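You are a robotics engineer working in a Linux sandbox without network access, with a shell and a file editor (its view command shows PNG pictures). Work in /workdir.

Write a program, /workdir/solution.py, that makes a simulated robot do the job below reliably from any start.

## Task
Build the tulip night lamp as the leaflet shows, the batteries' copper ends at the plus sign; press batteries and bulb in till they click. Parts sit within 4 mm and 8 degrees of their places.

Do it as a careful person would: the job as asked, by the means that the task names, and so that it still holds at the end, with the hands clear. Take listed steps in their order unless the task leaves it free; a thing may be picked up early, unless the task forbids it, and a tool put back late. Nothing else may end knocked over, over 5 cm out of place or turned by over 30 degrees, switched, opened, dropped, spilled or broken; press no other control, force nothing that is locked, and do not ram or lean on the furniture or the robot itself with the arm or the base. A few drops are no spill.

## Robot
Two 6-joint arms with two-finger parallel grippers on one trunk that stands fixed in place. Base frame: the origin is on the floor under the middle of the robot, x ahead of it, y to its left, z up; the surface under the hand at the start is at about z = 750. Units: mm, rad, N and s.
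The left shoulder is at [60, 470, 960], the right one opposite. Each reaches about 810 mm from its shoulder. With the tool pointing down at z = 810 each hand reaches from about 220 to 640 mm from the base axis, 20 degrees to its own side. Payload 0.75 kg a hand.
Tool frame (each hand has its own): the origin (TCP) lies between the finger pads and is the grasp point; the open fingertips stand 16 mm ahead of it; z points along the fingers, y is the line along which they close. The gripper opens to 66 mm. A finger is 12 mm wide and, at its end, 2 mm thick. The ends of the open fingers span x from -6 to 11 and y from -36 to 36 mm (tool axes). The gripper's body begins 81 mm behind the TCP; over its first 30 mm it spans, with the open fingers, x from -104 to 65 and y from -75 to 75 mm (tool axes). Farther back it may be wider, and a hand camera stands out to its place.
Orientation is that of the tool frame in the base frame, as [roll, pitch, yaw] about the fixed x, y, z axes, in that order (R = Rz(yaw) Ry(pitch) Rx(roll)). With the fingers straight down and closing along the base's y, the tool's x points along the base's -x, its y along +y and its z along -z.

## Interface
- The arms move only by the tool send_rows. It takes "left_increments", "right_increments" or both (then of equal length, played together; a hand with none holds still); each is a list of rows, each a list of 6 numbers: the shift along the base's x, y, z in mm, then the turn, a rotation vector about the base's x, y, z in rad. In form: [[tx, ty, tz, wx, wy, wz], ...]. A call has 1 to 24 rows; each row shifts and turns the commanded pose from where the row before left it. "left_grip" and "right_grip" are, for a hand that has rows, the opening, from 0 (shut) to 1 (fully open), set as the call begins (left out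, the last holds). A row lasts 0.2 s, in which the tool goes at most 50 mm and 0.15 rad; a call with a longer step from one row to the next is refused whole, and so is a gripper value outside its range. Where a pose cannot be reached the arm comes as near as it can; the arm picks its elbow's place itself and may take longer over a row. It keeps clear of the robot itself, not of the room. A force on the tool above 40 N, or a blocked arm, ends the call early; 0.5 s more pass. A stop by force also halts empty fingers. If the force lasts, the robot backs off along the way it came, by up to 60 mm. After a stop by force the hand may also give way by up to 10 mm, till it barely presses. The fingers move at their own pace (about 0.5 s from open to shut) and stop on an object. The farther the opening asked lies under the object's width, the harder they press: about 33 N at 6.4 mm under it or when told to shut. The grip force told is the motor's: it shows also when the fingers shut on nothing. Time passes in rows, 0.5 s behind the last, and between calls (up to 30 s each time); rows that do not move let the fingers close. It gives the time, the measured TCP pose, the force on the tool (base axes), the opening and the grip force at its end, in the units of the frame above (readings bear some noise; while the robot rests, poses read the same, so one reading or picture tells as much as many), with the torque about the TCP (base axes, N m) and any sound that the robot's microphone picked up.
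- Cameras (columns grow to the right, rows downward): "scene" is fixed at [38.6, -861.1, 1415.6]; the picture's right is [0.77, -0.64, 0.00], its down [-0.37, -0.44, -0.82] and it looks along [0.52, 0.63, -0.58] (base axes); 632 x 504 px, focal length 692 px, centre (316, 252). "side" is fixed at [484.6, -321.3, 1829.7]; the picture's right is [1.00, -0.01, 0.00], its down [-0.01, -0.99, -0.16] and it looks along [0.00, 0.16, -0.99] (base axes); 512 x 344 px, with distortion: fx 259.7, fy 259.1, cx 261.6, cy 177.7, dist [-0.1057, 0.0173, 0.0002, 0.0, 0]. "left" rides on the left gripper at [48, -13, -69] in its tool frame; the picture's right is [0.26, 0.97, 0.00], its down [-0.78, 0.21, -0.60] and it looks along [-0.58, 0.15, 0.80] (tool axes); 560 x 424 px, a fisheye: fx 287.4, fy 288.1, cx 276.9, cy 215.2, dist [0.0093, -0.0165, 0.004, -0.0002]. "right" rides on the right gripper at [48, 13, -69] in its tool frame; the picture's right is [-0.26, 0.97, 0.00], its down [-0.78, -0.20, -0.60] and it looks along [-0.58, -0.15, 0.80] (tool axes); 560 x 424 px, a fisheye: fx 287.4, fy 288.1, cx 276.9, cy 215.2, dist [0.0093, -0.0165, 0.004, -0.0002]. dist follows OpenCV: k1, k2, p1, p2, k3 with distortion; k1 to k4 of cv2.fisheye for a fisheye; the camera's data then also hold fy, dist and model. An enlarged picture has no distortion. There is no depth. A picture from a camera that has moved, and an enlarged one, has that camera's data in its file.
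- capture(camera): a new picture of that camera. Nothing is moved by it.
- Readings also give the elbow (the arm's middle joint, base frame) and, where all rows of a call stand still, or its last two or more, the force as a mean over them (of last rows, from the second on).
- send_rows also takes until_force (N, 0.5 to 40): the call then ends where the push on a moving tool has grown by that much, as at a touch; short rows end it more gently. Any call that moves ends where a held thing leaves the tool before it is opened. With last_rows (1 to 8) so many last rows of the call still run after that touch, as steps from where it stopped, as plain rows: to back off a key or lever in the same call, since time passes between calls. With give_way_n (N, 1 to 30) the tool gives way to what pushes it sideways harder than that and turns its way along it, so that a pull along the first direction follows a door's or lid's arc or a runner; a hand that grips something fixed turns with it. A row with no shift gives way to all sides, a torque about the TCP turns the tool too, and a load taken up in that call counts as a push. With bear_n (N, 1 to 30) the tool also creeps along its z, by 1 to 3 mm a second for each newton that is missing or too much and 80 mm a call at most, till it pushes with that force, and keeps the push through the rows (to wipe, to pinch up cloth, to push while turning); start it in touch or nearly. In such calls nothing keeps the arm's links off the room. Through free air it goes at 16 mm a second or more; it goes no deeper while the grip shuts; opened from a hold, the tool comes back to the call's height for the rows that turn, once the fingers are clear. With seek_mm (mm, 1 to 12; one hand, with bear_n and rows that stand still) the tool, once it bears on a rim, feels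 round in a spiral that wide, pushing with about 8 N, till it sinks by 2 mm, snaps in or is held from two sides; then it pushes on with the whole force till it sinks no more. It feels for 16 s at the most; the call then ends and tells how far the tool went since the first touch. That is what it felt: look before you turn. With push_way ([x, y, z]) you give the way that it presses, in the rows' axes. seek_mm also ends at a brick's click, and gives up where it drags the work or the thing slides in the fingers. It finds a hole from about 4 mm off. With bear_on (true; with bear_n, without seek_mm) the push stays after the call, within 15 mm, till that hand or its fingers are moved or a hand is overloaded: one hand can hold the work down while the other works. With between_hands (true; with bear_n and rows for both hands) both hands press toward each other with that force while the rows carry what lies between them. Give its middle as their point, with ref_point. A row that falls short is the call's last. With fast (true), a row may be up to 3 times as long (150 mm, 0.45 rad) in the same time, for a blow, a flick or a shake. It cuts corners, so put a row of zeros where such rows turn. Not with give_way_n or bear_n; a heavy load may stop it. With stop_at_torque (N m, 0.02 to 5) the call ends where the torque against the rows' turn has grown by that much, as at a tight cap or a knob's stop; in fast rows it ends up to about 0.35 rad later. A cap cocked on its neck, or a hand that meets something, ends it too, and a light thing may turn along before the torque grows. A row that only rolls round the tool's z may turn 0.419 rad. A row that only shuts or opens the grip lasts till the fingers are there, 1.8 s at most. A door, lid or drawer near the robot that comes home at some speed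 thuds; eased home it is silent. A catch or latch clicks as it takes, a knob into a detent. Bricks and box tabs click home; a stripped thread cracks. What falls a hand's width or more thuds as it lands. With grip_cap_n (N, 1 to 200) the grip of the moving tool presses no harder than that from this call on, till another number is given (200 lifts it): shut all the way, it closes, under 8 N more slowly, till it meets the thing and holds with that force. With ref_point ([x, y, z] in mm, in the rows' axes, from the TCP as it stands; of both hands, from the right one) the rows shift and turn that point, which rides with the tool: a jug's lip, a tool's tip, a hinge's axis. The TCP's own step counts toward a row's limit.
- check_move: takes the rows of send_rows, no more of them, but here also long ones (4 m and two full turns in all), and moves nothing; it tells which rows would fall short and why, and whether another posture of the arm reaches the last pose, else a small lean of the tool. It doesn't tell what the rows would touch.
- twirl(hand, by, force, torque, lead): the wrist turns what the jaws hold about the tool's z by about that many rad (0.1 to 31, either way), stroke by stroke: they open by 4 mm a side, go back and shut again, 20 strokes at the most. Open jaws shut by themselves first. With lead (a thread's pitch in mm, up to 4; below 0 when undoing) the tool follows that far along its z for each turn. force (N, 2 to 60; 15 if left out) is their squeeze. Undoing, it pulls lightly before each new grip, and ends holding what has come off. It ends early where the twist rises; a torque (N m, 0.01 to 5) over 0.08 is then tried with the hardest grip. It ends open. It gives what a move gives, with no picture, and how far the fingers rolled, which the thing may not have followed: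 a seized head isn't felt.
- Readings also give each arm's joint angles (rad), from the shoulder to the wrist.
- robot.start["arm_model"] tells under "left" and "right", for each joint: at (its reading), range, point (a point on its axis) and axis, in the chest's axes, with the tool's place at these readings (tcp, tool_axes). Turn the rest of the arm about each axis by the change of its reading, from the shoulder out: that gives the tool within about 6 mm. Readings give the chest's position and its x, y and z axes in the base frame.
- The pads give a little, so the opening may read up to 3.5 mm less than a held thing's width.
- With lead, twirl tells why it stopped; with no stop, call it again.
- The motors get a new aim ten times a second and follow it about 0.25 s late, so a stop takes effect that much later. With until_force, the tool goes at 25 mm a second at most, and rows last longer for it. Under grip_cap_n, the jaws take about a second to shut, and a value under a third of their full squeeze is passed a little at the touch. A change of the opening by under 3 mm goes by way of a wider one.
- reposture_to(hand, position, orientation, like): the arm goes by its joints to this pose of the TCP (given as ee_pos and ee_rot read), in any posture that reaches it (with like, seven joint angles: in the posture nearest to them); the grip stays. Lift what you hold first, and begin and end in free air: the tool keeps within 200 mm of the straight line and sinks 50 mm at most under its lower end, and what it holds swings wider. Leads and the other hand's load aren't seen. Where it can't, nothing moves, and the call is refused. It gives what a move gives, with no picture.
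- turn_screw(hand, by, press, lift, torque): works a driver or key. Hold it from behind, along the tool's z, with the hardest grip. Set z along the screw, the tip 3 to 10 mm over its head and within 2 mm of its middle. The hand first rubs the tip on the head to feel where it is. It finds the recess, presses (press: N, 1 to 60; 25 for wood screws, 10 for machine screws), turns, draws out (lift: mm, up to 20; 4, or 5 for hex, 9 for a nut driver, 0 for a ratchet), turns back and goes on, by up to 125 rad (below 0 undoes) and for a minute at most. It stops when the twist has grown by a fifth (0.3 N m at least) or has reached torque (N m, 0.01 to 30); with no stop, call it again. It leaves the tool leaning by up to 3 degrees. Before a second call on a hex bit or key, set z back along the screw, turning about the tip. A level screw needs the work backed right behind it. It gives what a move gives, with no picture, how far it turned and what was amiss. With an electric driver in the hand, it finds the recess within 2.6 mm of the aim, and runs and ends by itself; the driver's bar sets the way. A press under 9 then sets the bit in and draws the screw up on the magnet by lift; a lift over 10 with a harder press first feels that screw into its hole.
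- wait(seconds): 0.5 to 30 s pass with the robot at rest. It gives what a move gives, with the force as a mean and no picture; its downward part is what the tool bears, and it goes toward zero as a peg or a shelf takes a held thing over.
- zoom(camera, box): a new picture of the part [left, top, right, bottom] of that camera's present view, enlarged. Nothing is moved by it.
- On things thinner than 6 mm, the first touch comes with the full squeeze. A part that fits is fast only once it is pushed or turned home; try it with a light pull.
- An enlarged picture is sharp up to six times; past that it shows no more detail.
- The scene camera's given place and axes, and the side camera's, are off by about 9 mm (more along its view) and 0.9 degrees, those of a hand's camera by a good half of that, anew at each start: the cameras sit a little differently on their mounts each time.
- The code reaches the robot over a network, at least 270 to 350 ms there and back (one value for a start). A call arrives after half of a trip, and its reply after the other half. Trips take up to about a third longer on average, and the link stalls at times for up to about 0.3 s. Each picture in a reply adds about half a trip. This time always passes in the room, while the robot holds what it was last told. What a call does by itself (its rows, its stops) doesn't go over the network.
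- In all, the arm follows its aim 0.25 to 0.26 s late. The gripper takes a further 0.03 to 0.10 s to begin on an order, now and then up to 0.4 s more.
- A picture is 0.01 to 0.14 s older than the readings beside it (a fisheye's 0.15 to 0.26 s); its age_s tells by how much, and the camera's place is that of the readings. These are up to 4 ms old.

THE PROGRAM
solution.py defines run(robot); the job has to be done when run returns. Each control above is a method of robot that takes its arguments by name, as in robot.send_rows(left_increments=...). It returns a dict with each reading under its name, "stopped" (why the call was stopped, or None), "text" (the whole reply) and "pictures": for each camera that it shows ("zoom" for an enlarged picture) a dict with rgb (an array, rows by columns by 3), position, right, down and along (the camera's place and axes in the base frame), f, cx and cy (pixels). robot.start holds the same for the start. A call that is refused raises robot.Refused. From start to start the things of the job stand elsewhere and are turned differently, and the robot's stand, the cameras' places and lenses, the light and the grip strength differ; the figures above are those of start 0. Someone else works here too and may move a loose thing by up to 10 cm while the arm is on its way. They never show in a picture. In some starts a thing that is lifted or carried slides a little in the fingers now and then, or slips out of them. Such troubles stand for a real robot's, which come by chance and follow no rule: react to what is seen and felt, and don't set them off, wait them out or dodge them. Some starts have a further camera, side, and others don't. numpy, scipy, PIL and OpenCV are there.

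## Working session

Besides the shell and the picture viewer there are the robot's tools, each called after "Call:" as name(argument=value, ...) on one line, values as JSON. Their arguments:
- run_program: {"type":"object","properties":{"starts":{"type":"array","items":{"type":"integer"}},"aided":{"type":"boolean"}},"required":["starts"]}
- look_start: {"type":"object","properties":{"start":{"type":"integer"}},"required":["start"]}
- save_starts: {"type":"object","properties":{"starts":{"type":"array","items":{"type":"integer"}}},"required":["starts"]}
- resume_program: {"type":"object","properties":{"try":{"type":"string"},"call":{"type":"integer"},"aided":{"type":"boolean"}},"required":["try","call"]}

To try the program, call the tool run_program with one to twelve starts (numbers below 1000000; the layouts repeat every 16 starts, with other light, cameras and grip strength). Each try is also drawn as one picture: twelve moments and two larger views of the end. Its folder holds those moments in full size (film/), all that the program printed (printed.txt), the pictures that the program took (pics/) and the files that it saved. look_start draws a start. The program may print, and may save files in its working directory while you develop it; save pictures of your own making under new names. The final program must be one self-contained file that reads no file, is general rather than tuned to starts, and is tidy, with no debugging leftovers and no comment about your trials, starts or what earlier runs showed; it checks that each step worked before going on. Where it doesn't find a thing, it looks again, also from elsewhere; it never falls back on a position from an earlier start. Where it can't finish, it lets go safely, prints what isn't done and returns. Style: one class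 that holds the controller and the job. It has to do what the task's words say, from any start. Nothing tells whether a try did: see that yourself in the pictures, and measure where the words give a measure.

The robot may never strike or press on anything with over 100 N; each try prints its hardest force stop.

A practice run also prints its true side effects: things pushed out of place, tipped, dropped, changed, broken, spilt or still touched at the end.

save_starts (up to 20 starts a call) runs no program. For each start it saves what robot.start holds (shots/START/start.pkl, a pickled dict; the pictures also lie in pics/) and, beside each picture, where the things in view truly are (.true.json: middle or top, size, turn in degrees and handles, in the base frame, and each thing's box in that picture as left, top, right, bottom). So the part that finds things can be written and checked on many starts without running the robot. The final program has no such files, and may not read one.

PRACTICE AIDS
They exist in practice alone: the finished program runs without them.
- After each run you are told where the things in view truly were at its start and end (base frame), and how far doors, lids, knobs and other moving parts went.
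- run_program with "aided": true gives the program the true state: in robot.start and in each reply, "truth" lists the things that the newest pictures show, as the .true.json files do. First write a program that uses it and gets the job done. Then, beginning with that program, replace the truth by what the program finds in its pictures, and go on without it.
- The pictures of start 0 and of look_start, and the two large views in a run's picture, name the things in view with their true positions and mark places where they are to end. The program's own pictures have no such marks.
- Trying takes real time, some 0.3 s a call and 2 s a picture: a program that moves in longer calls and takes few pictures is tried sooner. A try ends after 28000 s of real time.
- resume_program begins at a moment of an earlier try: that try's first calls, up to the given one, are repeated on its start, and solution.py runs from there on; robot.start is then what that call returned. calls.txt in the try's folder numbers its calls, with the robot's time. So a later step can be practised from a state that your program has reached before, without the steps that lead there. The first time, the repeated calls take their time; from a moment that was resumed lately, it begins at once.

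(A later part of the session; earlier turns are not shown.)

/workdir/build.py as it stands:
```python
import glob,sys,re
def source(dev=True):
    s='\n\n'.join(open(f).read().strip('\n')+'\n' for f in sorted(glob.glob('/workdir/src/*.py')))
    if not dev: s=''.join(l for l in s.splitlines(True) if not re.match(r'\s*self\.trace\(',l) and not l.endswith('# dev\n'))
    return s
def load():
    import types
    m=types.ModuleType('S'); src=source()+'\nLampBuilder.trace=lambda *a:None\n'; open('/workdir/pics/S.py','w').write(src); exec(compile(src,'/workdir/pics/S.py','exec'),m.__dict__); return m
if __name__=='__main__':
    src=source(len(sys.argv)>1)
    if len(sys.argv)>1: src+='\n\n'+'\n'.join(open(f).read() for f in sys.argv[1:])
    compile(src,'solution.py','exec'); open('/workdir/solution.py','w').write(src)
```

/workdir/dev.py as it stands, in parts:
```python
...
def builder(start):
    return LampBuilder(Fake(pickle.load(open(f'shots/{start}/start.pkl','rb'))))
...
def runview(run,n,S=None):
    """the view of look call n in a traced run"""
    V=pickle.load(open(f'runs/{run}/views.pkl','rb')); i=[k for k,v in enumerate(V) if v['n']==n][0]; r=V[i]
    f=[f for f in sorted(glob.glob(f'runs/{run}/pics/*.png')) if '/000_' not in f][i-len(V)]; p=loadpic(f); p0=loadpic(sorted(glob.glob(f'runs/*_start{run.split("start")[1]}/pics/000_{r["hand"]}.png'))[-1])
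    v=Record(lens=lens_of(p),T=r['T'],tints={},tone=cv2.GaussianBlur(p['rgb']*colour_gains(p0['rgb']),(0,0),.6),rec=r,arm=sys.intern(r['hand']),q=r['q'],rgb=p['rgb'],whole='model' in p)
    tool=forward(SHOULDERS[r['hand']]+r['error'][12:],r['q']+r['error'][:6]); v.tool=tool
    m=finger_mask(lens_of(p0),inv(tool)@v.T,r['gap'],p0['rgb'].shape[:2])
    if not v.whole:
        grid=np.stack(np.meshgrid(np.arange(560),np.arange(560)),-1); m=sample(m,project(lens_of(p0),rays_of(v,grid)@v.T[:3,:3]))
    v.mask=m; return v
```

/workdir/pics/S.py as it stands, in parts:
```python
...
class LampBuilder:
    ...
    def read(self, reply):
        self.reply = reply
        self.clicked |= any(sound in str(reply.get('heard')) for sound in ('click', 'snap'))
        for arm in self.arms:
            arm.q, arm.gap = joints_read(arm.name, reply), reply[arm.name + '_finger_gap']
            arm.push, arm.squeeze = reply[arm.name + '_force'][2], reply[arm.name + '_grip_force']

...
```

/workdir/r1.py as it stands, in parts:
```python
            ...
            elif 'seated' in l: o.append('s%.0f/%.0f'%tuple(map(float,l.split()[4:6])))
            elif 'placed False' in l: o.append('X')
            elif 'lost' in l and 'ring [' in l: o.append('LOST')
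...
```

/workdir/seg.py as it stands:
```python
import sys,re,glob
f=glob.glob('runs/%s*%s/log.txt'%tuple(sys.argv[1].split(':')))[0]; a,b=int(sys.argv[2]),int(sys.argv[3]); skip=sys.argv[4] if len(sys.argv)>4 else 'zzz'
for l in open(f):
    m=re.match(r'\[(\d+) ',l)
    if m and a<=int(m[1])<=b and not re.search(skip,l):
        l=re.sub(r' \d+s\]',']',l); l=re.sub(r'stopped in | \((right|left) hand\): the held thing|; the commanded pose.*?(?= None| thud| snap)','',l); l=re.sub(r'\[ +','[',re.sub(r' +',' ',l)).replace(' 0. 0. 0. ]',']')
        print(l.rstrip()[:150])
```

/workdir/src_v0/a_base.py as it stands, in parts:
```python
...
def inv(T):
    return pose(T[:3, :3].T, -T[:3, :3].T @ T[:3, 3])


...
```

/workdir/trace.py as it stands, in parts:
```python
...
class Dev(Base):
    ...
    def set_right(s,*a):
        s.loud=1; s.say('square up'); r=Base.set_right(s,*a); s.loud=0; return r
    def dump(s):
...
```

```bash
cd /workdir && head -60 runs/037_start202/log.txt | cut -c1-200; for s in 193 195 197 198 200 201 203 205 206 207 208; do echo $s; grep -h "fit cal" runs/037_start$s/log.txt | sed 's/.*cal \([a-z]*\).*vs/\1/' | tr '\n' ' '; grep -h "sighting" runs/037_start$s/log.txt | awk '{printf "%s ", $4}'; echo; done
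```

```text
[4 6s] fit detect foot 0.03 moved [ 13.6 -23.   13.3   0.1  -0.1   0. ] vs [-116.4 -362.7   13.8]
[5 6s] fit detect foot 0.07 moved [-4.2  8.5 35.2  0.5  0.4  0. ] vs [-149.   133.7   35.7]
[8 11s] fit detect foot 0.10 moved [-5.3  4.  10.3  0.6  0.2 -0.3] vs [-142.8  148.9   10.8]
[9 11s] fit detect foot 0.95 moved [  11.9  -13.3   15.3    1.2   -3.9 -100.3] vs [ 23.3 -17.4  15.8]
[9 11s] sighting 1.44
[11 19s] fit cal foot 0.96 moved [-5.5  9.9  0.3 -0.7 -1.2  0.1] vs [-5.4  5.2  0.7]
[11 19s] sighting 2.31
[14 28s] fit cal foot 0.92 moved [ 0.8  3.9  2.7  0.3  0.4 -0.1] vs [-7.8 14.   3.2]
[14 28s] sighting 3.67
[17 37s] fit cal foot 0.96 moved [-1.7 -1.3 -1.  -0.4 -0.1 -0. ] vs [-9.1 10.8 -0.5]
[17 37s] sighting 3.82
[19 42s] fit cal foot 0.95 moved [ 0.4  0.2 -0.4 -0.3  0.  -0. ] vs [-6.5 12.3  0.1]
[19 42s] sighting 2.27
[21 47s] fit cal foot 0.96 moved [-0.9 -1.1 -0.2 -0.3  0.  -0. ] vs [-7.7 11.   0.3]
[21 47s] sighting 4.22
[25 54s] fit detect board 0.72 moved [  6.6  -9.9  -8.   -2.4   0.8 -89.1] vs [-8.5 -5.4 -8. ]
[25 54s] sighting 1.51
[27 61s] fit cal board 0.78 moved [-14.3  10.5  -0.5   1.    0.4  -1.3] vs [-5.3 13.2 -0.5]
[27 61s] sighting 4.97
[29 68s] fit cal board 0.76 moved [ 2.6 -3.5  7.1 -0.3 -0.4  0.2] vs [8.6 1.6 7.1]
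[29 68s] sighting 5.37
[31 74s] fit cal board 0.90 moved [ 2.3 -2.   0.1 -0.4 -0.1 -0. ] vs [ 9.1 -1.5  0.1]
[31 74s] sighting 5.51
[34 79s] fit detect dome 0.17 moved [ 12.4 -15.7   7.4   0.8   0.1 105. ] vs [-182.4  299.4    8.1]
[35 79s] fit detect dome 0.13 moved [ 12.6   4.4  -3.2   2.    1.3 -60.1] vs [-190.4  371.9   -2.7]
[36 79s] fit detect dome 0.14 moved [ 22.8 -19.4   3.    0.7  -1.5 150.1] vs [-224.2  366.3    3.8]
[37 79s] fit detect battery 0.86 moved [-2.1  9.8 -3.8 -0.5  0.7 71.8] vs [ 6.7  1.2 -0.8]
[38 79s] fit detect battery 0.83 moved [ -2.9 -17.9  -6.4  -0.   -0.  -94.5] vs [10.6  4.9 -3.4]
[39 79s] fit detect bulb 0.86 moved [ 41.3  29.5 -11.   -2.7  -1.5 -92.9] vs [ 9.8 -2.8 -7. ]
[40 79s] fit detect ring 0.90 moved [-7.2 -2.9 -1.6 -0.  -0.3 67.6] vs [5.9 4.3 3.7]
[43 92s] fit detect dome 0.19 moved [-1.9 -8.2  9.1  1.4 -1.2 75. ] vs [-191.7  383.9   10. ]
[44 92s] fit detect dome 0.21 moved [  8.  -27.6   3.    1.6   0.9  74.9] vs [-227.   373.4    3.7]
[45 92s] fit detect dome 0.42 moved [-0.1 -2.9 11.8 -0.5  0.1 30. ] vs [-190.9  316.7   12.5]
[48 99s] fit detect dome 0.21 moved [ 7.9 -3.5 11.5 -0.   0.  45. ] vs [-41.3 510.9  12.3]
[49 99s] fit detect dome 0.22 moved [ 18.   -2.6   4.9  -0.6   0.6 135. ] vs [-153.6  392.7    5.6]
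[50 99s] fit detect dome 0.23 moved [12.  -1.9  3.  -1.3 -0.1 60.1] vs [ 50.4 720.    3.7]
[53 107s] fit detect dome 0.23 moved [ -1.5  14.4   8.9   0.7   0.2 -60. ] vs [-244.8  563.9    9.6]
[58 114s] fit detect dome 0.21 moved [-12.    1.2  14.3   0.1  -0.4 -30. ] vs [-58.3 582.4  15.1]
[59 114s] fit detect dome 0.15 moved [ 22.3 -10.1  17.6   0.1   0.2 180. ] vs [119.2 634.5  18.3]
[60 114s] fit detect dome 0.19 moved [   7.8   18.3  -14.    -0.1   -0.8 -165.1] vs [ 37.3 796.8 -13.3]
[64 125s] fit detect deck 0.87 moved [ 5.6  1.8  5.  -0.1  0.3 81.3] vs [-3.2  9.8  1. ]
[65 125s] fit detect dome 0.38 moved [  19.3    4.7    6.1   -1.8   -0.2 -165. ] vs [-352.  -123.6    7. ]
[66 125s] fit detect dome 0.18 moved [ -2.4  17.5  11.8   0.   -0.8 -60.1] vs [-56.5 305.2  12.6]
[67 125s] fit detect dome 0.17 moved [ 4.5 -4.3 -1.7  0.1  1.6 59.9] vs [-354.1  -77.    -1.2]
[70 132s] fit detect dome 0.37 moved [ 34.4  -7.1   5.4   1.3   0.2 150. ] vs [-101.5 -247.3    6.2]
[71 132s] fit detect dome 0.17 moved [  6.8  24.6   6.7  -0.4   0.6 -75. ] vs [-49.4 307.1   7.4]
[72 132s] fit detect dome 0.24 moved [  26.5    8.2   -1.    -0.3   -0.  -150. ] vs [-178.   161.5   -0.2]
[75 139s] fit detect dome 0.96 moved [ 7.9 -3.1  1.3  0.8  2.2 14.9] vs [-1.3 12.9  1.7]
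[77 146s] fit find foot 0.96 moved [-0.6  0.4 -0.4 -0.3 -0.1 -0.1] vs [-7.2 12.6  0.1]
[77 146s] right [ 0.   0.2 -0.7  3.5  1.5 -2.8  0.1 -4.5 -0.4  0.4  0.  -0.1 -0.   0.  -1. ]
[77 146s] left [ 0.   0.3 -0.2  0.9 -1.1  1.1  5.1  3.8  0.6 -0.7  0.2  0.1 -0.   0.  -0. ]
[77 146s] things stand[0. 0. 0.] foot[ 578. -217.  750.] board[440.  -8. 750.] leaflet[ 680. -140.  750.] tulip[481.  67. 758.] tulip[481.  -8. 758.] tulip[481. -83. 758.] battery[ 396. -197.  756.] b
[77 146s] cpu 32.972603343
[77 146s] === install battery
[81 163s] fit find battery 0.77 moved [-19.8   5.6   7.7  -2.7   0.2   1.9] vs [-9.2 10.5  4.3]
[85 178s] fit track battery 0.20 moved [ 2.3  0.7 -1.   1.  -0.1 -0.2] vs [-6.9 11.1  3.2]
[87 178s] fit detect battery 0.85 moved [ -8.2 -21.7  -2.5   0.2   0.2 -94.1] vs [5.4 6.5 0.5]
[89 183s] fit find battery 0.86 moved [ 0.9 -0.   0.6  0.1 -0.  -0.4] vs [6.3 6.5 1. ]
[92 191s] fit track battery 0.93 moved [-1.4 -1.1 -1.4 -0.7  0.1  0.1] vs [ 4.8  5.4 -0.4]
[92 191s] plan battery [561.8  25.7 756.6] left cost 23.6 via [431.  -9. 765.] lean -135 gap 20
193
foot [10.7  3.9 10.2] foot [ 6.9 -8.9 -1.2] foot [ 6.9 -9.6  0.8] foot [  6.5 -10.6   0.6] foot [ 6.3 -9.8  1. ] board [-3.3  0.8  3.5] board [ 2.5 -7.2  0.6] board [ 2.8 -4.3  0.3] foot [-1.  -4.9  0.5] foot [ 2.6 -5.9  1.1] 2.08 4.73 1.03 1.09 1.21 1.14 0.15 2.89 3.21 4.34 1.17 3.73 
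195
foot [-6.4 10.1  8.4] foot [-8.1 -2.1 -0.8] foot [-5.6  2.   1.1] foot [-7.   4.1  1.4] foot [-6.7  3.7 -0.1] board [23.1 -5.4 11.2] board [15.2  7.9  1.2] board [23.7 10.7  0.8] foot [27.5  6.2  2.4] foot [ 3.3 -0.1  0.5] 1.56 1.7 4.07 2.77 5.06 5.06 1.69 3.08 7.7 4.08 11.96 0.33 
197
foot [ 14.1 -27.8  -1.1] foot [  4.8 -14.1   3.8] foot [ -2.3 -12.5  -1.4] foot [ 2.2 -8.1  0.7] foot [ 2.5 -8.7  0.3] board [-18.1  -5.8   5.8] board [-3.7 -0.1  0.4] board [ 1.8 -5.4  2. ] foot [ 2.  -2.3  5.1] foot [-4.1 -4.1  0.1] 2.29 6.45 2.34 3.9 4.46 3.1 3.01 5.0 5.27 12.84 7.87 10.7 
198
foot [-5.9  0.1 13.4] foot [ -0.3 -11.7   4.9] foot [-5.8 -9.4  0.9] foot [-3.1 -8.2 -0.3] foot [-3.9 -9.   0.8] board [-10.5  -8.9   3.1] board [ -1.9 -18.2  14. ] board [-3.8 -6.3  0.7] foot [-7.9 -5.6  2.1] foot [-8.  -5.9  0.4] 0.75 7.06 1.9 3.99 3.09 1.0 1.98 1.8 5.91 7.1 3.12 1.75 
200
foot [10.1 -2.7  7.2] foot [-5.3  8.1  3.2] foot [-3.9  4.9 -0.2] foot [-1.1  5.1  1.7] foot [-1.3  5.1  1.1] board [2.2 9.9 1.4] board [-3.9  1.9  5.3] board [-2.5  6.6 -3. ] foot [-0.6  8.   0.8] foot [-2.1  5.   1.1] 0.08 3.74 2.12 4.39 2.5 1.73 1.23 1.92 10.37 6.39 1.98 6.95 
201
foot [10.3 -3.9  3.5] foot [11.9 -8.7  3. ] foot [ 8.7 -7.6  1.1] foot [ 8.  -6.9 -0. ] foot [ 7.7 -6.9  0.3] board [-4.5 -4.9 -1.9] board [-15.7  -3.2  -0.3] board [-10.9  -4.9   1.4] foot [-15.6  -5.7   0.3] foot [-2.4 -3.   0.5] 1.83 0.97 1.79 1.76 2.22 1.17 2.24 7.48 11.11 1.48 5.42 0.64 
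203
foot [-9.2  6.8 -0.8] foot [-14.2   0.6   2.4] foot [-8.3  0.1  0.1] foot [-8.8  1.  -0.5] foot [-8.7  0.2  1.3] board [ 5.3 -2.8  2.9] board [-14.1  -1.5  -6.2] board [-10.   -5.3  -1.8] foot [-13.5  -5.2   0.2] foot [-10.2  -2.1   1. ] 2.32 3.96 5.57 0.76 3.82 2.86 1.31 3.91 5.51 3.46 1.37 3.3 
205
foot [-4.2 -0.9  3.9] foot [-4.2 -4.  -0.3] foot [ 5.7 -2.9  0.3] foot [-5.8 -5.8 -0.5] foot [-3.9 -5.4 -1.6] foot [-1.7 -1.6  0.4] foot [-1.5 -1.5  0.1] board [ 0.5 -8.2  4.2] board [ 5.1  0.6 -2.2] board [ 8.3 -1.7 -0.7] foot [ 6.8 -1.4  0.5] foot [ 1.6 -3.   0.7] 0.76 2.45 191467.25 1.54 1.23 1.21 2.31 1.37 0.18 2.31 1.79 2.42 0.66 0.57 
206
foot [  5.6 -13.6   5.6] foot [ 0.1 -9.2  0.7] foot [ -0.3 -11.    1.3] foot [ 0.3 -7.2  1.2] foot [ 1.8 -7.4  0.3] board [ -1.5  21.9 -15.6] board [-3.2  2.6 -1.4] board [-0.2  4.7  1. ] foot [3.8 5.8 1.2] foot [-4.9 -2.4  1.2] 1.9 4.01 0.71 4.65 2.28 0.69 1.2 4.46 5.55 4.37 3.74 5.91 
207
foot [-4.   1.7  1.3] foot [-1.6  6.4  1.9] foot [-5.6  4.4  0.5] foot [-5.5  6.3  0.8] foot [-5.2  6.6  0.3] board [-5.1 -7.8 -0.3] board [ 4.1 -5.4  1. ] board [ 5.5 -6.  -0.9] foot [ 3.8 -5.5  0.7] foot [ 1.6 -1.4  0.4] 1.02 2.16 5.14 2.0 0.7 0.97 2.71 9.21 2.31 1.53 3.41 1.58 
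208
foot [  8.7 -10.7   2.7] foot [-0.7 -2.1 -0.2] foot [-0.6 -3.7  1.4] foot [ 0.4 -2.7 -0.1] foot [-0.6 -3.7  0.3] board [-15.6 -11.2  10.8] board [-10.4  -5.1   0.2] board [-9.3 -2.3 -1.2] foot [-8.8 -0.9  1.7] foot [-4.5  0.7  0.4] 0.06 1.32 0.76 1.45 1.26 1.78 4.58 7.15 2.27 3.76 3.18 0.87 
```

```bash
cd /workdir && sed -n 95,311p src/d_vision.py
```

```text
def covered(view, pixels):
    """Whether pixels lie outside the picture or behind the fingers."""
    return sample(view.mask, pixels, 1.) > .3


# ---------------------------------------------------------------- fitting a shape to pictures

FINEST = .7
SHEEN = 1.8
FEWEST = 10
ALIKE = 8
LEANING = [8, 8, 8, .2, .2, .2]


def find_edges(view, shape, T, reach, others):
    """For each point of the shape's outline, the likeliest edge within reach pixels across it."""
    seen = inv(view.T) @ T
    points, tangents, ways, colours = outline(shape, inv(seen)[:3, 3], [(s, inv(T) @ P) for s, P in others])
    pixels = project(view.lens, apply(seen, points))
    keep = ~covered(view, pixels[None])[0] if len(points) else np.zeros(0, bool)
    if keep.sum() < 8:
        return None
    points, tangents, ways, colours, pixels = (a[keep] for a in (points, tangents, ways, colours, pixels))
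    across = unit(project(view.lens, apply(seen, points + .05 * tangents)) - pixels)[:, ::-1] * (1, -1)
    across *= np.sign(((project(view.lens, apply(seen, points + .05 * ways)) - pixels) * across).sum(1))[:, None]
    sheen = int(2 * SHEEN / view.grain)
    offsets = np.arange(-int(2 * reach) - 7 - sheen, int(2 * reach) + 8) / 2
    tone = sample(view.tone, pixels[:, None] + across[:, None] * offsets[None, :, None])
    fits = np.zeros(tone.shape[:2], np.float32)
    for colour in set(colours):
        fits[colours == colour] = member(colour, tone[colours == colour])
    inside = np.maximum(fits, .45 * np.maximum.accumulate(fits, 1))
    tone, fits, inside, offsets = tone[:, sheen:], fits[:, sheen:], inside[:, sheen:], offsets[sheen:]
    slope = norm(tone[:, 7:-3] - tone[:, 3:-7], axis=2)
    worth = (slope / (slope + 12) * inside[:, :-10] * (1 - .7 * fits[:, 10:]))[:, 1:-1]
    worth *= (slope[:, 1:-1] >= slope[:, :-2]) & (slope[:, 1:-1] > slope[:, 2:])
    offsets = offsets[6:-6]
    best, row = np.argmax(worth * np.exp(-.7 * (offsets / reach) ** 2), 1), np.arange(len(points))
    a, b, c = (slope[row, best + i] for i in range(3))
    offset = offsets[best] + np.clip(.25 * (a - c) / np.minimum(a - 2 * b + c, -1e-6), -.25, .25)
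    return Record(points=points, across=across, colours=colours, worth=worth[row, best],
                  targets=pixels + across * offset[:, None])


def misfit(view, edges, T):
    """The edges' distances from the outline, and how these change with the shape's pose."""
    seen = inv(view.T) @ T
    pixels = project(view.lens, apply(seen, edges.points))
    moved = project(view.lens, apply(seen, edges.points + .01 * np.eye(3)[:, None]))
    G = ((moved - pixels) * edges.across).sum(2).T / .01
    return ((edges.targets - pixels) * edges.across).sum(1), np.hstack([G, np.cross(edges.points, G)])


def coarser(view, point, grain):
    """The view with pixels no finer than grain mm at the point; its own grain is told."""
    own = norm(point - view.T[:3, 3]) / view.lens.f[0]
    k = min(1., own / grain)
    tone, mask = (cv2.resize(image, None, fx=k, fy=k, interpolation=cv2.INTER_AREA)
                  for image in (view.tone, view.mask))
    lens = Record(f=view.lens.f * k, centre=(view.lens.centre + .5) * k - .5, k=view.lens.k)
    return Record(lens=lens, T=view.T, tone=tone, mask=mask, tints={}, grain=own / k)


def fit(views, shape, T, error, spreads, others=(), pivot=np.eye(4)):
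    """The shape's pose, as the first view has it, that best explains the edges in all the views.

    It is drawn toward the pose T, which is up to error mm off and is trusted to the six spreads along and about
    the axes of a pivot in its own frame. Each further camera may be a little off, and each view may swell or
    shrink the outline.
    """
    plays = [1e-3] + [1. if view.arm is views[0].arm else 3. for view in views[1:]]
    spreads = np.concatenate([spreads] + [[play, play, play, .5, .5] for play in plays])
    start, own = T, np.zeros((len(views), 5))
    trust = block_diag(pivot[:3, :3].T, pivot[:3, :3].T, np.eye(own.size))
    trust[:3, 3:6] = np.cross(pivot[:3, 3], pivot[:3, :3].T)
    trust /= spreads[:, None]
    for reach in [error, *np.geomspace(error, FINEST, 2 + int(1.6 * np.log(error / FINEST))), FINEST]:
        scaled = [coarser(view, apply(T, shape.middle), reach / 4) for view in views]
        found = [find_edges(view, shape, shifted(T, slip), max(2.5, (reach + shape.fuzz) / view.grain), others)
                 for view, slip in zip(scaled, own[:, :3])]
        for width in (2.5, 1.5, 1.):
            off = inv(start) @ T
            rates = [trust @ block_diag(off[:3, :3], off[:3, :3], np.eye(own.size))]
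            misses = [-np.r_[untwist(inv(pivot) @ off @ pivot), own.ravel()] / spreads]
            for i, (view, edges) in enumerate(zip(scaled, found)):
                if edges is None:
                    continue
                r, J = misfit(view, edges, shifted(T, own[i, :3]))
                fuzzy = (edges.colours == 'pink') & (shape.fuzz > 0)
                blur = np.hypot(1, fuzzy * shape.fuzz / view.grain)
                edges.good = (abs(r) < np.maximum(1.3 * blur, .45 / view.grain)) & (edges.worth > .07)
                swell = np.c_[~fuzzy, fuzzy] * blur[:, None]
                r -= swell @ own[i, 3:]
                weight = np.sqrt(np.minimum(3 * edges.worth, 1) / ALIKE) / (1 + (r / width / blur) ** 2) / blur
                rate = np.c_[J, np.kron(np.eye(len(views))[i], np.c_[J[:, :3] @ T[:3, :3].T, swell])]
                rates.append(rate * weight[:, None])
                misses.append(r * weight)
            rates = np.vstack(rates)
            doubt = inv(rates.T @ rates)
            step = doubt @ rates.T @ np.concatenate(misses)
            T, own = T @ twist(step[:6]), own + step[6:].reshape(-1, 5)
    good, colours = (found[0].good, found[0].colours) if found[0] else np.zeros((2, 0))
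    hits, counts = np.array([(good[colours == c].sum(), (colours == c).sum()) for c in set(colours)] or [(0, 0)]).T
    weakest = ((hits + FEWEST) / (counts + FEWEST)).min()
    return Record(T=T, view=views[0], share=hits.sum() / (len(good) + FEWEST) * min(1, .55 + weakest),
                  edges=found, slips=own[:, :3], scaled=scaled,  # dev
                  even=np.mean(hits / (counts + FEWEST)), count=len(good), doubt=doubt[:6, :6])


def likeness(view, shape, poses, width):
    """How well the shape's colours fill its outline, for many poses that look much alike."""
    seen = inv(view.T) @ np.asarray(poses)
    points, _, ways, colours = outline(shape, inv(seen[len(seen) // 2])[:3, 3])
    pick = slice(None, None, max(1, len(points) // 120))
    points, ways, colours = points[pick], ways[pick], colours[pick]
    total = np.zeros(len(seen))
    for colour, sign in product(set(colours) - {'any'}, (1, -1)):
        at = (points - sign * width * ways)[colours == colour]
        pixels = project(view.lens, np.einsum('kij,nj->kni', seen[:, :3, :3], at) + seen[:, None, :3, 3])
        total += sign * sample(tint(view, colour, width / 2 / view.grain), pixels, 0.).sum(1)
    return total / max(1, len(points))


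def search(view, shape, starts, error, count=1, turn=0.):
    """The few poses at which the shape's colours match best, each within error mm and a turn of one of the starts."""
    middle = apply(starts[0], shape.middle)
    steps, scaled, found = np.linspace(-error, error, 11), coarser(view, middle, error / 16), []
    shifts = np.array(list(product(steps, steps, steps[2::3]))) @ frame(middle - view.T[:3, 3]).T
    for T in starts:
        poses = np.tile(T, (len(shifts), 1, 1))
        poses[:, :3, 3] += shifts
        scores = likeness(scaled, shape, poses, min(error / 4, 2.5 * shape.step))
        found.append((scores.max(), poses[scores.argmax()]))
    best = [T for _, T in sorted(found, key=lambda item: -item[0])[:count]]
    if error < 9:
        return best
    turns = {-2 * turn / 3, 0, 2 * turn / 3}
    return [search(view, shape, [swung(T, apply(T, shape.middle), Z * a) for a in turns], error / 3, 1, turn / 3)[0]
            for T in best]


def turn_to_marks(view, shape, T):
    """The pose turned about its axis if that clearly brings the shape's marks onto their colours."""
    poses = T @ np.array(spins(shape.headings, 2 * np.pi / shape.turns))
    scaled, total = coarser(view, T[:3, 3], .5), 0
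    for colour, points in shape.marks:
        pixels = pixels_of(scaled, np.array([apply(P, points) for P in poses]))
        total += sample(tint(scaled, colour, 1.5 / scaled.grain), pixels, 0.).sum(1)
    total[0] += .1 + .25 * np.ptp(total)
    return poses[np.argmax(total)]


def onto_stem_end(view, T, pinch, others):
    """A held tulip's pose, swung about the pinch till its tip is where the view shows the stem to end."""
    eye, heights = view.T[:3, 3], np.arange(-60, 36, .5)
    line, across = apply(T, heights[:, None] * Z), unit(np.cross(T[:3, 2], eye - pinch))
    pixels = pixels_of(view, np.array([line + across * side for side in (-3.2, -.4, 0, .4, 3.2)]))
    tone, unseen = sample(view.tone, pixels), covered(view, pixels).any(0)
    middle = tone[1:4].mean(0, keepdims=True)
    contrast = norm(tone[[0, 4]] - middle, axis=2).min(0)
    end = np.argmin(np.cumsum(member('stem', middle)[0] * contrast / (contrast + 8) * ~unseen - .2))
    best = min((swung(T, pinch, across * a) for a in np.arange(-120, 121) * .003),
               key=lambda P: angle(P[:3, 3] - eye, line[end] - eye))
    sight = spread(best[:3, 3], eye, 3)[1:]
    hidden = any(distance(part, apply(inv(P), sight)).min() < 1.5 for shape, P in others for part in opaque(shape))
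    return T if hidden or heights[end] > 33 or unseen[max(0, end - 3)] and heights[end] > 0 else best


def patches(view, colour, radius, level):
    """Places at a level where the view shows a patch of that colour and about that size, best first."""
    cell = max(2.5, radius / 8)
    xs, ys = np.arange(170, 700, cell), np.arange(-330, 330, cell) + view.T[1, 3]
    grid = np.stack(np.broadcast_arrays(xs[:, None], ys[None], level), -1)
    image = sample(tint(view, colour, .6), pixels_of(view, grid), 0.)
    inside, around = (cv2.GaussianBlur(image, (0, 0), k * radius / cell) for k in (.6, 1.5))
    score = inside - around
    peaks = np.argwhere((score > .04) & (score == cv2.dilate(score, np.ones((int(2 * radius / cell),) * 2))))
    return [grid[i, j] for i, j in sorted(peaks, key=lambda peak: -score[tuple(peak)])]


def tipped(shape, T):
    """The pose tipped about the shape's telling patch, in the ways in which it may lean on something."""
    if shape.turns != ROUND:
        turns = [turn[:3, 0] * by for by, count in ((.33, 6), (.66, 10)) for turn in spins(count)]
    else:
        turns = [np.cross(T[:3, 2], Z) * by for by in (-.75, -.38, .38, .75)]
    return [swung(T, apply(T, shape.sign[2]), by) for by in turns]


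def recognise(view, shape, starts, error, others, spreads, may_lean=False):
    """The best fit of a shape from any of the starts, which differ in heading; its marks then set the heading.

    A loose part that fits badly is also tried as if it leant on something, unless it is round and stands.
    """
    turn, reach = np.pi / len(starts) * (len(starts) > 1), 3 + shape.radius / 20
    found = search(view, shape, starts, error, 3, turn)
    results = [fit([view], shape, T, reach, spreads, others) for T in found]
    stands = shape.turns == ROUND and abs(starts[0][2, 2]) > .7
    if may_lean and not stands and max(result.share for result in results) < .78:
        leaning = [P for T in (starts if shape.turns == ROUND else found) for P in tipped(shape, T)]
        results += [fit([view], shape, T, 1.3 * reach, LEANING, others)
                    for T in search(view, shape, leaning, error, 4, turn)]
    best = max(results, key=lambda result: result.share + .04 * any(result is r for r in results[:len(found)]))
    return fit([view], shape, turn_to_marks(view, shape, best.T), 2, spreads, others) if shape.marks else best


def unexplained(view, point, colour, others):
    """Whether none of the others is in front of a point, and none of that colour behind it."""
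    eye = view.T[:3, 3]
    line = np.linspace(eye, point + (point - eye) * (point[2] - TABLE) / (eye[2] - point[2]), 200)
    for shape, T in others:
        alike = shape.sign and shape.sign[0] == colour.replace('knob', 'wood')
        points = apply(inv(T), line if alike else line[line[:, 2] >= point[2] + 15])
        if any(distance(part, points).min(initial=9) < (6 if alike else 1) for part in opaque(shape)):
            return False
    return True
```

```bash
cd /workdir && python3 seg.py 037:202 665 691 | cut -c1-200; python3 seg.py 037:206 500 589 | cut -c1-200 | grep -A14 "plan ring"
```

```text
[665] fit track ring 0.92 moved [-0.5 -0.1 -0.2 0. -0.2 -0. ] vs [-10.1 8.9 -0.1]
[665] plan ring [413.7 0.9 756.6] right cost 2.3 final lean 30 gap 39
[666] mv r [16.5 1.3 -31.5 31.1 3.5 92.1] -> [426.5 2.1 839.6] F [1.2 1.6 2. ] gap 39.1 g0.1
[667] mv r [16.5 1.3 -31.5 31.1 3.5 92.1] -> [424.1 3.4 820.6] F [1.5 0.6 1.8] gap 39.1 g0.0
[668] fit track ring 0.79 moved [0.3 0.5 0.4 0.1 0. 0. ] vs [-9.7 9.3 0.2]
[668] fit track board 0.15 moved [-0. 1.1 0. 0. 0. -0. ] vs [5.3 4.5 0. ]
[669] mv r [-7.7 -5.5 -16.2 -5.3 -4.8 0.4] -> [416. -4. 802.] F [2.4 1.1 1.8] gap 39.1 g0.1
[670] mv r [0.7 2.3 2.1 0.3 0. -0.3] -> [415.2 -1. 805. ] F [2.2 1.1 2.4] gap 39.1 g0.2
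[671] mv r [-0.7 -0. -9.6] -> [414.2 -1.6 794.7] F [-0.2 -0.2 3.5] gap 39.1 g0.1
[672] mv r [0. 0.8 -8.1] -> [413.6 -0.7 786.1] F [0. 0.4 2.7] gap 39.1 g0.0
[673] mv r [0.6 -0.2 -7.7] -> [412.8 -1.8 776.4] F [-1.6 -2.5 2.7] gap 39.1 g0.1
[674] mv r [0. 0. 0. 0. 0. 0.] -> [412.9 -1.6 775.6] F [-0.5 -0.7 4.4] gap 31.3 g3.3
[675] mv r [0. 0. 0. 0. 0. 0.] -> [413. -1.4 775.7] F [-0.2 0.3 0.5] gap 38.9 g0.0
[676] mv r [5.5 5.4 62.4 1.4 -1.6 0.2] -> [413.7 -0.5 809.3] F [-0.8 -0.2 -4.1] gap 38.9 g0.0
[676] picked False
[678] fit find ring 0.84 moved [2.9 -0.6 -0.1 -0.4 -0.2 -8.2] vs [-9.6 8.8 0.2]
[680] fit track ring 0.92 moved [-0.1 0.4 -0.3 0.2 -0.1 -0. ] vs [-9.7 9.2 -0.1]
[680] plan ring [416.8 1.2 756.6] right cost 6.5 final lean -30 gap 39
[681] mv r [22. 0.3 -46.9 39.9 23.6 -61.5] -> [423.1 -3.7 812. ] F [0.9 0.3 3.2] gap 39.3 g0.0
[682] fit track ring 0.88 moved [0. 0.8 1. -0. 0.2 0. ] vs [-9.7 10. 0.9]
[682] fit track board 0.00 moved [-0. 0. 0. 0. 0. 0.] vs [5.3 3.4 0. ]
[683] mv r [-4.5 -1.9 -9.6 3.5 -1.9 2.4] -> [419.8 -5.4 802.9] F [2. 0.6 1.6] gap 39.3 g0.0
[684] mv r [-2.8 0.6 -6.6] -> [417.2 -4. 797. ] F [1.8 1. 2.7] gap 39.3 g0.2
[685] mv r [-1.2 -0.5 -4.5] -> [416.4 -5.1 792.6] F [2.4 0.9 2.2] gap 39.3 g0.0
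[686] mv r [-0.4 0.5 -8.1] -> [414.3 -5. 783. ] F [-0.6 -1.2 2.5] gap 39.3 g0.1
[687] mv r [1.6 0.6 -6.5] -> [413.2 -6. 774. ] F [-4. -5.1 1.7] gap 39.3 g0.1
[688] mv r [0. 0. 0. 0. 0. 0.] -> [414.1 -4.7 774.1] F [-3.4 -4.4 2.1] gap 30.5 g2.8
[689] mv r [0. 0. 0. 0. 0. 0.] -> [414.1 -4.6 774.1] F [-1.1 -0.9 -0.9] gap 39.3 g0.1
[690] mv r [5.5 5.7 62.3 1.5 -1.5 0.2] -> [414. -2.7 810.8] F [2. 2.5 -3.2] gap 39.3 g0.0
[690] picked False
[520] plan ring [312. -29.3 751.6] right cost 2.7 final lean 30 gap 39
[521] mv l [-6.6 472.9 240. -18.9 15.9 36.3] -> [288.2 429. 1084.6] F [5. -1.9 2.5] gap 65.6 g0.1
[522] mv r [26.1 411.2 -301.8 -10.1 -29.3 -23.2] -> [319.6 -25.4 802.9] F [1.1 1.2 2. ] gap 38.7 g0.0
[523] mv r [26.1 411.2 -301.8 -10.1 -29.3 -23.2] -> [319.6 -25.5 802.6] F [0. 1.6 2.1] gap 38.7 g0.1
[524] fit track ring 0.82 moved [-0.2 -0.2 -0.4 0. -0.1 0. ] vs [-4.6 -0. 2.4]
[525] mv r [-7.1 -2.6 -4. 1.8 4.2 -3.2] -> [313.4 -27.9 797.4] F [0.6 0.3 1.9] gap 38.7 g0.1
[526] mv r [-2.7 -0.3 -5.5] -> [311.7 -28.1 792.6] F [0.8 1.2 2.2] gap 38.7 g0.0
[527] mv r [-1.9 -0.3 -4.1] -> [309.1 -28.4 788.3] F [1.2 1.7 2.6] gap 38.7 g0.0
[528] mv r [0.7 0. -7.9] -> [309.2 -28.3 780.1] F [-0.2 0.5 1.4] gap 38.7 g0.0
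[529] mv r [0.6 -0.1 -7.6] -> [308.6 -29.8 769.6] F [-1.5 -5.6 3.4] gap 39.0 g0.1
[530] mv r [0. 0. 0. 0. 0. 0.] -> [309.1 -28.9 769.4] F [-1.2 -4.8 3.7] gap 29.6 g2.7
[531] mv r [0. 0. 0. 0. 0. 0.] -> [309. -29.2 769.5] F [-1.4 -5.2 3.6] gap 38.7 g0.2
[532] mv r [1.5 7.5 58.3 2. -0.4 -0.2] -> [308.9 -28.3 805.1] F [-0.3 -0.7 -3.7] gap 38.7 g0.0
[532] picked False
[534] fit find ring 0.93 moved [-0.2 1.2 -0.6 0.2 -0.1 0.2] vs [-4.8 -0.9 1.9]
--
[536] plan ring [311.4 -27.2 750.7] right cost 5.8 final lean 30 gap 39
[537] mv r [-0.8 16. -47.5 -18.4 -45.5 -110.4] -> [320. -22.1 818.3] F [0.8 1.3 2.3] gap 38.9 g0.0
[538] mv r [-0.8 16. -47.5 -18.4 -45.5 -110.4] -> [319.9 -22.3 817.9] F [0. 0.9 2.6] gap 38.9 g0.0
[539] fit track ring 0.83 moved [0.2 -1. 0.4 -0. -0. 0. ] vs [-4.8 -0.6 2.3]
[540] mv r [-7.8 -4.8 -19.4 5.1 5.6 0.4] -> [312.7 -28.3 796.9] F [0.1 -0.5 1.7] gap 38.9 g0.0
[541] mv r [-3. 1.2 -8.4] -> [310.3 -26.9 788.8] F [0.4 1.2 1.9] gap 38.9 g0.1
[542] mv r [-0.6 -0.2 -8.2] -> [308.5 -27.1 780.7] F [0.2 1.3 1.8] gap 38.9 g0.1
[543] mv r [1.2 0. -8.2] -> [308. -28.8 769.6] F [-1.7 -4.1 2.1] gap 38.9 g0.1
[544] mv r [0. 0. 0. 0. 0. 0.] -> [308.4 -28.5 769.8] F [-2.4 -7.3 2.4] gap 29.9 g4.3
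[545] mv r [0. 0. 0. 0. 0. 0.] -> [308.5 -28.1 769.8] F [-2.1 -6. 1.4] gap 39.0 g0.1
[546] mv r [1.5 7.5 58.4 2. -0.4 -0.2] -> [308.7 -26.6 806.1] F [0.6 1.7 -2.7] gap 39.0 g0.0
[546] picked False
[548] fit find ring 0.89 moved [-0. 0.7 0. 0.2 0. 1.7] vs [-4.9 -0.2 2.4]
[550] fit track ring 0.93 moved [-0.2 0.9 -0.2 -0.1 0.2 -0.2] vs [-5.1 0.7 2.2]
[550] plan ring [311.4 -26.6 750.9] right cost 8.3 final lean -15 gap 39
[551] mv r [5.5 32.2 -39.1 -28.2 -32.4 128.2] -> [321.3 -25. 805.5] F [-0.1 1.4 2.2] gap 38.5 g0.0
[552] fit track ring 0.95 moved [-0.4 -0.3 -0.2 0. -0.2 -0. ] vs [-5.5 0.4 1.9]
[553] mv r [-10.5 -1. -10.1 4.4 -2. 1.6] -> [308.9 -26.4 796.2] F [0.7 1. 2.3] gap 38.5 g0.0
[554] mv r [-0.5 0.8 -10.4] -> [308.8 -26.2 785.5] F [-0.1 0.1 2.2] gap 38.5 g0.1
[555] mv r [-0.4 0.6 -7.9] -> [308. -26.2 775.9] F [-1.5 -0.8 2.6] gap 38.5 g0.0
[556] mv r [0.4 0.6 -6.3] -> [307.1 -25.7 770.1] F [0.5 1.2 1.5] gap 38.5 g0.0
[557] ! right row 6 left the tool None F [-0.9 -3.9 -0.4]
[557] mv r [0. 0. 0. 0. 0. 0.] -> [306.9 -25.6 768.5] F [-0.9 -3.9 -0.4] gap 24.0 g1.0
[558] mv r [0. 0. 0. 0. 0. 0.] -> [307. -25.2 768.6] F [-1. -1.8 0.1] gap 24.3 g2.2
[559] mv r [0.8 3.3 54.5 1. -0.2 -0. ] -> [305.3 -27.5 806.3] F [-0.2 1.1 -4. ] gap 24.3 g1.9
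[560] fit held ring 0.89 moved [-0.3 0.1 0.3 -0.5 -0.3 -0.4] vs [-5.7 -0. 0.9]
[560] picked True
[561] mv r [169. -34.3 178.6 1.9 -0.2 31.8] -> [476.6 -61.4 1011.1] F [-0.3 0.7 1. ] gap 24.3 g1.5
[562] mv r [169. -34.3 178.6 1.9 -0.2 31.8] -> [473.2 -59.1 992.8] F [10.4 9.8 2.7] gap 24.3 g1.8
```

```bash
cd /workdir && cat > c9.py <<'E'
from dev import *
import re,glob,collections
b=builder(0); st=collections.defaultdict(list)
for d in sorted(glob.glob('runs/0[23]*_start*')):
    if int(d[5:8])<25: continue
    try: V=pickle.load(open(d+'/views.pkl','rb')); L=open(d+'/log.txt').read().split('\n')
    except Exception: continue
    for i,l in enumerate(L):
        m=re.match(r'\[(\d+) \S+ plan ring .* (left|right) cost \S+ (final|via).* lean (\S+) gap (\d+)',l)
        if not m: continue
        n=int(m[1]); v=[v for v in V if v['n']>n]
        if not v: continue
        v=v[0]; arm=[a for a in b.arms if a.name==v['hand']][0]; tool=v['T']@inv(arm.mount); R=[T for k,T in v['things'] if k=='ring'][0]
        z=(inv(R)@tool)[:3,2]
        out=next((x for x in L[i+1:] if 'picked' in x or 'plan ring' in x or 'square up' in x),'')
        if 'picked' not in out: continue
        j=L.index(out,i); g=re.findall(r'0\. +0\. +0\. +0\. +0\. +0\.\].*gap (\S+)','\n'.join(L[i:j]))
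        pl=next((x for x in L[j+1:] if 'placed' in x or 'plan ring' in x),'') if 'True' in out else ''
        side='wide' if int(m[5])>40 else 'over' if z[1]>.1 else 'away' if z[1]<-.1 else 'top'
        st[side,abs(int(m[4]))].append('%s:%s%s%s'%(d[5:8]+d[14:],'+' if 'True' in out else 'FAIL',g[0] if g else '','x' if 'placed False' in pl else ''))
for k in sorted(st): print(k,len(st[k]),' '.join(st[k]))
E
python3 c9.py
```

```text
('away', 0) 6 02565:+24.8 02782:+20.4 02784:+36.6 031113:+24.6 034161:+24.9 037203:+24.5
('away', 15) 19 02567:+25.3 02567:+24.4 02567:FAIL23.9 02570:+25.1 02572:+25.7 02572:+25.7 02572:FAIL24.4 02574:+24.7 02781:+24.8 02787:+24.7 02787:+24.5 02787:FAIL 028103:+24.1x 031122:+24.0 033139:FAIL25.2 034164:+23.8 034170:+24.6 037193:+24.3 037202:+24.3
('away', 30) 27 02565:+24.5 02565:+25.4 02565:+25.4x 02567:+24.8 02572:+25.0 02781:+25.0x 02781:+25.5 02781:+26.5x 02788:+24.7 028104:+25.1x 028104:+25.0x 028104:+25.1 02897:+25.1 02899:+24.7x 031113:+24.0 031115:+24.3 031120:+24.3 033139:+24.7 033143:+24.4 033147:+23.3 033150:+24.6 034161:+24.7x 034161:+24.7 034163:+24.6 034168:+24.0 037193:+24.4 037200:+24.5
('away', 45) 1 02899:FAIL
('away', 135) 1 033150:+34.9
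('over', 0) 4 028101:FAIL 033140:+24.2 033147:FAIL 034156:+24.7
('over', 15) 42 02566:+25.6 02566:+26.0 02566:FAIL24.1 02570:+24.4 02570:+25.8 02570:+25.2x 02570:+25.4 02570:FAIL 02574:+24.8x 02574:+25.6 02574:+25.2 02577:+24.5 02782:FAIL27.6 02786:+25.8 02786:FAIL27.2 02795:+24.3 028101:+24.6x 028101:+25.1 028102:+24.5x 028103:+24.4x 028103:FAIL 02898:FAIL23.9 031108:+23.9x 031108:+24.8 031111:+25.2 031122:FAIL24.4 031122:FAIL27.2 031122:+27.1x 033139:+25.9 033141:+23.5 033143:+23.4 033150:+23.6 033150:+24.9 033154:+24.9 034159:+24.0 034170:+24.6x 034170:+24.4 037198:+24.4x 037202:FAIL 037202:FAIL 037206:+24.0 037207:+24.4
('over', 30) 19 02570:FAIL24.3 02570:+25.1x 02574:FAIL25.0 02577:+24.4x 02578:FAIL25.0 02578:+24.7 02578:FAIL 02794:+24.8 031110:+24.4 031122:FAIL27.3 033154:FAIL31.1 033154:FAIL30.9 034157:+34.4x 034158:+24.3 037202:FAIL 037202:FAIL31.3 037202:FAIL30.5 037206:FAIL29.6 037206:FAIL29.9
('over', 160) 4 028103:FAIL 028103:FAIL 028103:FAIL 028103:FAIL
('top', 0) 39 02566:FAIL36.7 02569:+24.9 02569:+25.2 02569:+25.5 02569:FAIL24.6 02573:+26.4 02573:+25.6x 02573:+25.4 02573:FAIL29.9 02577:+24.3x 02577:+24.1x 02775:+24.7 02775:FAIL24.3 02784:+24.3 02792:+24.4 02792:FAIL29.1 02795:+36.9x 028100:+25.2 028105:+24.6x 028107:+24.5 02897:+24.3 02898:FAIL27.1 031108:FAIL24.2 031109:+24.5 031116:+24.5 031117:+25.0 031122:FAIL27.5 033139:+23.0 033139:FAIL25.2 033140:+23.2 033140:+24.6 033148:+23.4 034155:+24.8 034164:FAIL 036181:+24.4x 037195:+24.6 037197:+24.3 037201:+31.3x 037205:+24.4
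('top', 15) 1 033143:+24.9
('wide', 0) 5 02898:FAIL31.7 02898:FAIL35.0 02898:+29.9 031114:+32.0 034162:+34.0
('wide', 15) 10 02564:+33.2x 02566:+33.7 02780:+31.4 02896:+31.3x 031112:+31.5 034160:+32.3 037202:FAIL 037202:FAIL 037202:FAIL 037208:+31.6x
('wide', 30) 13 02564:FAIL33.7 02574:+35.2 02578:+33.2 02780:+32.2 02787:+34.7 02794:+32.2 028103:FAIL 028103:FAIL 02896:+34.9 031110:+34.6 033150:+32.4 034157:+33.0 034158:+29.5
('wide', 45) 8 037193:+34.5x 037195:+42.5 037197:+32.0 037198:+33.3 037201:+32.2x 037202:FAIL 037203:FAIL32.0 037206:+32.0
```

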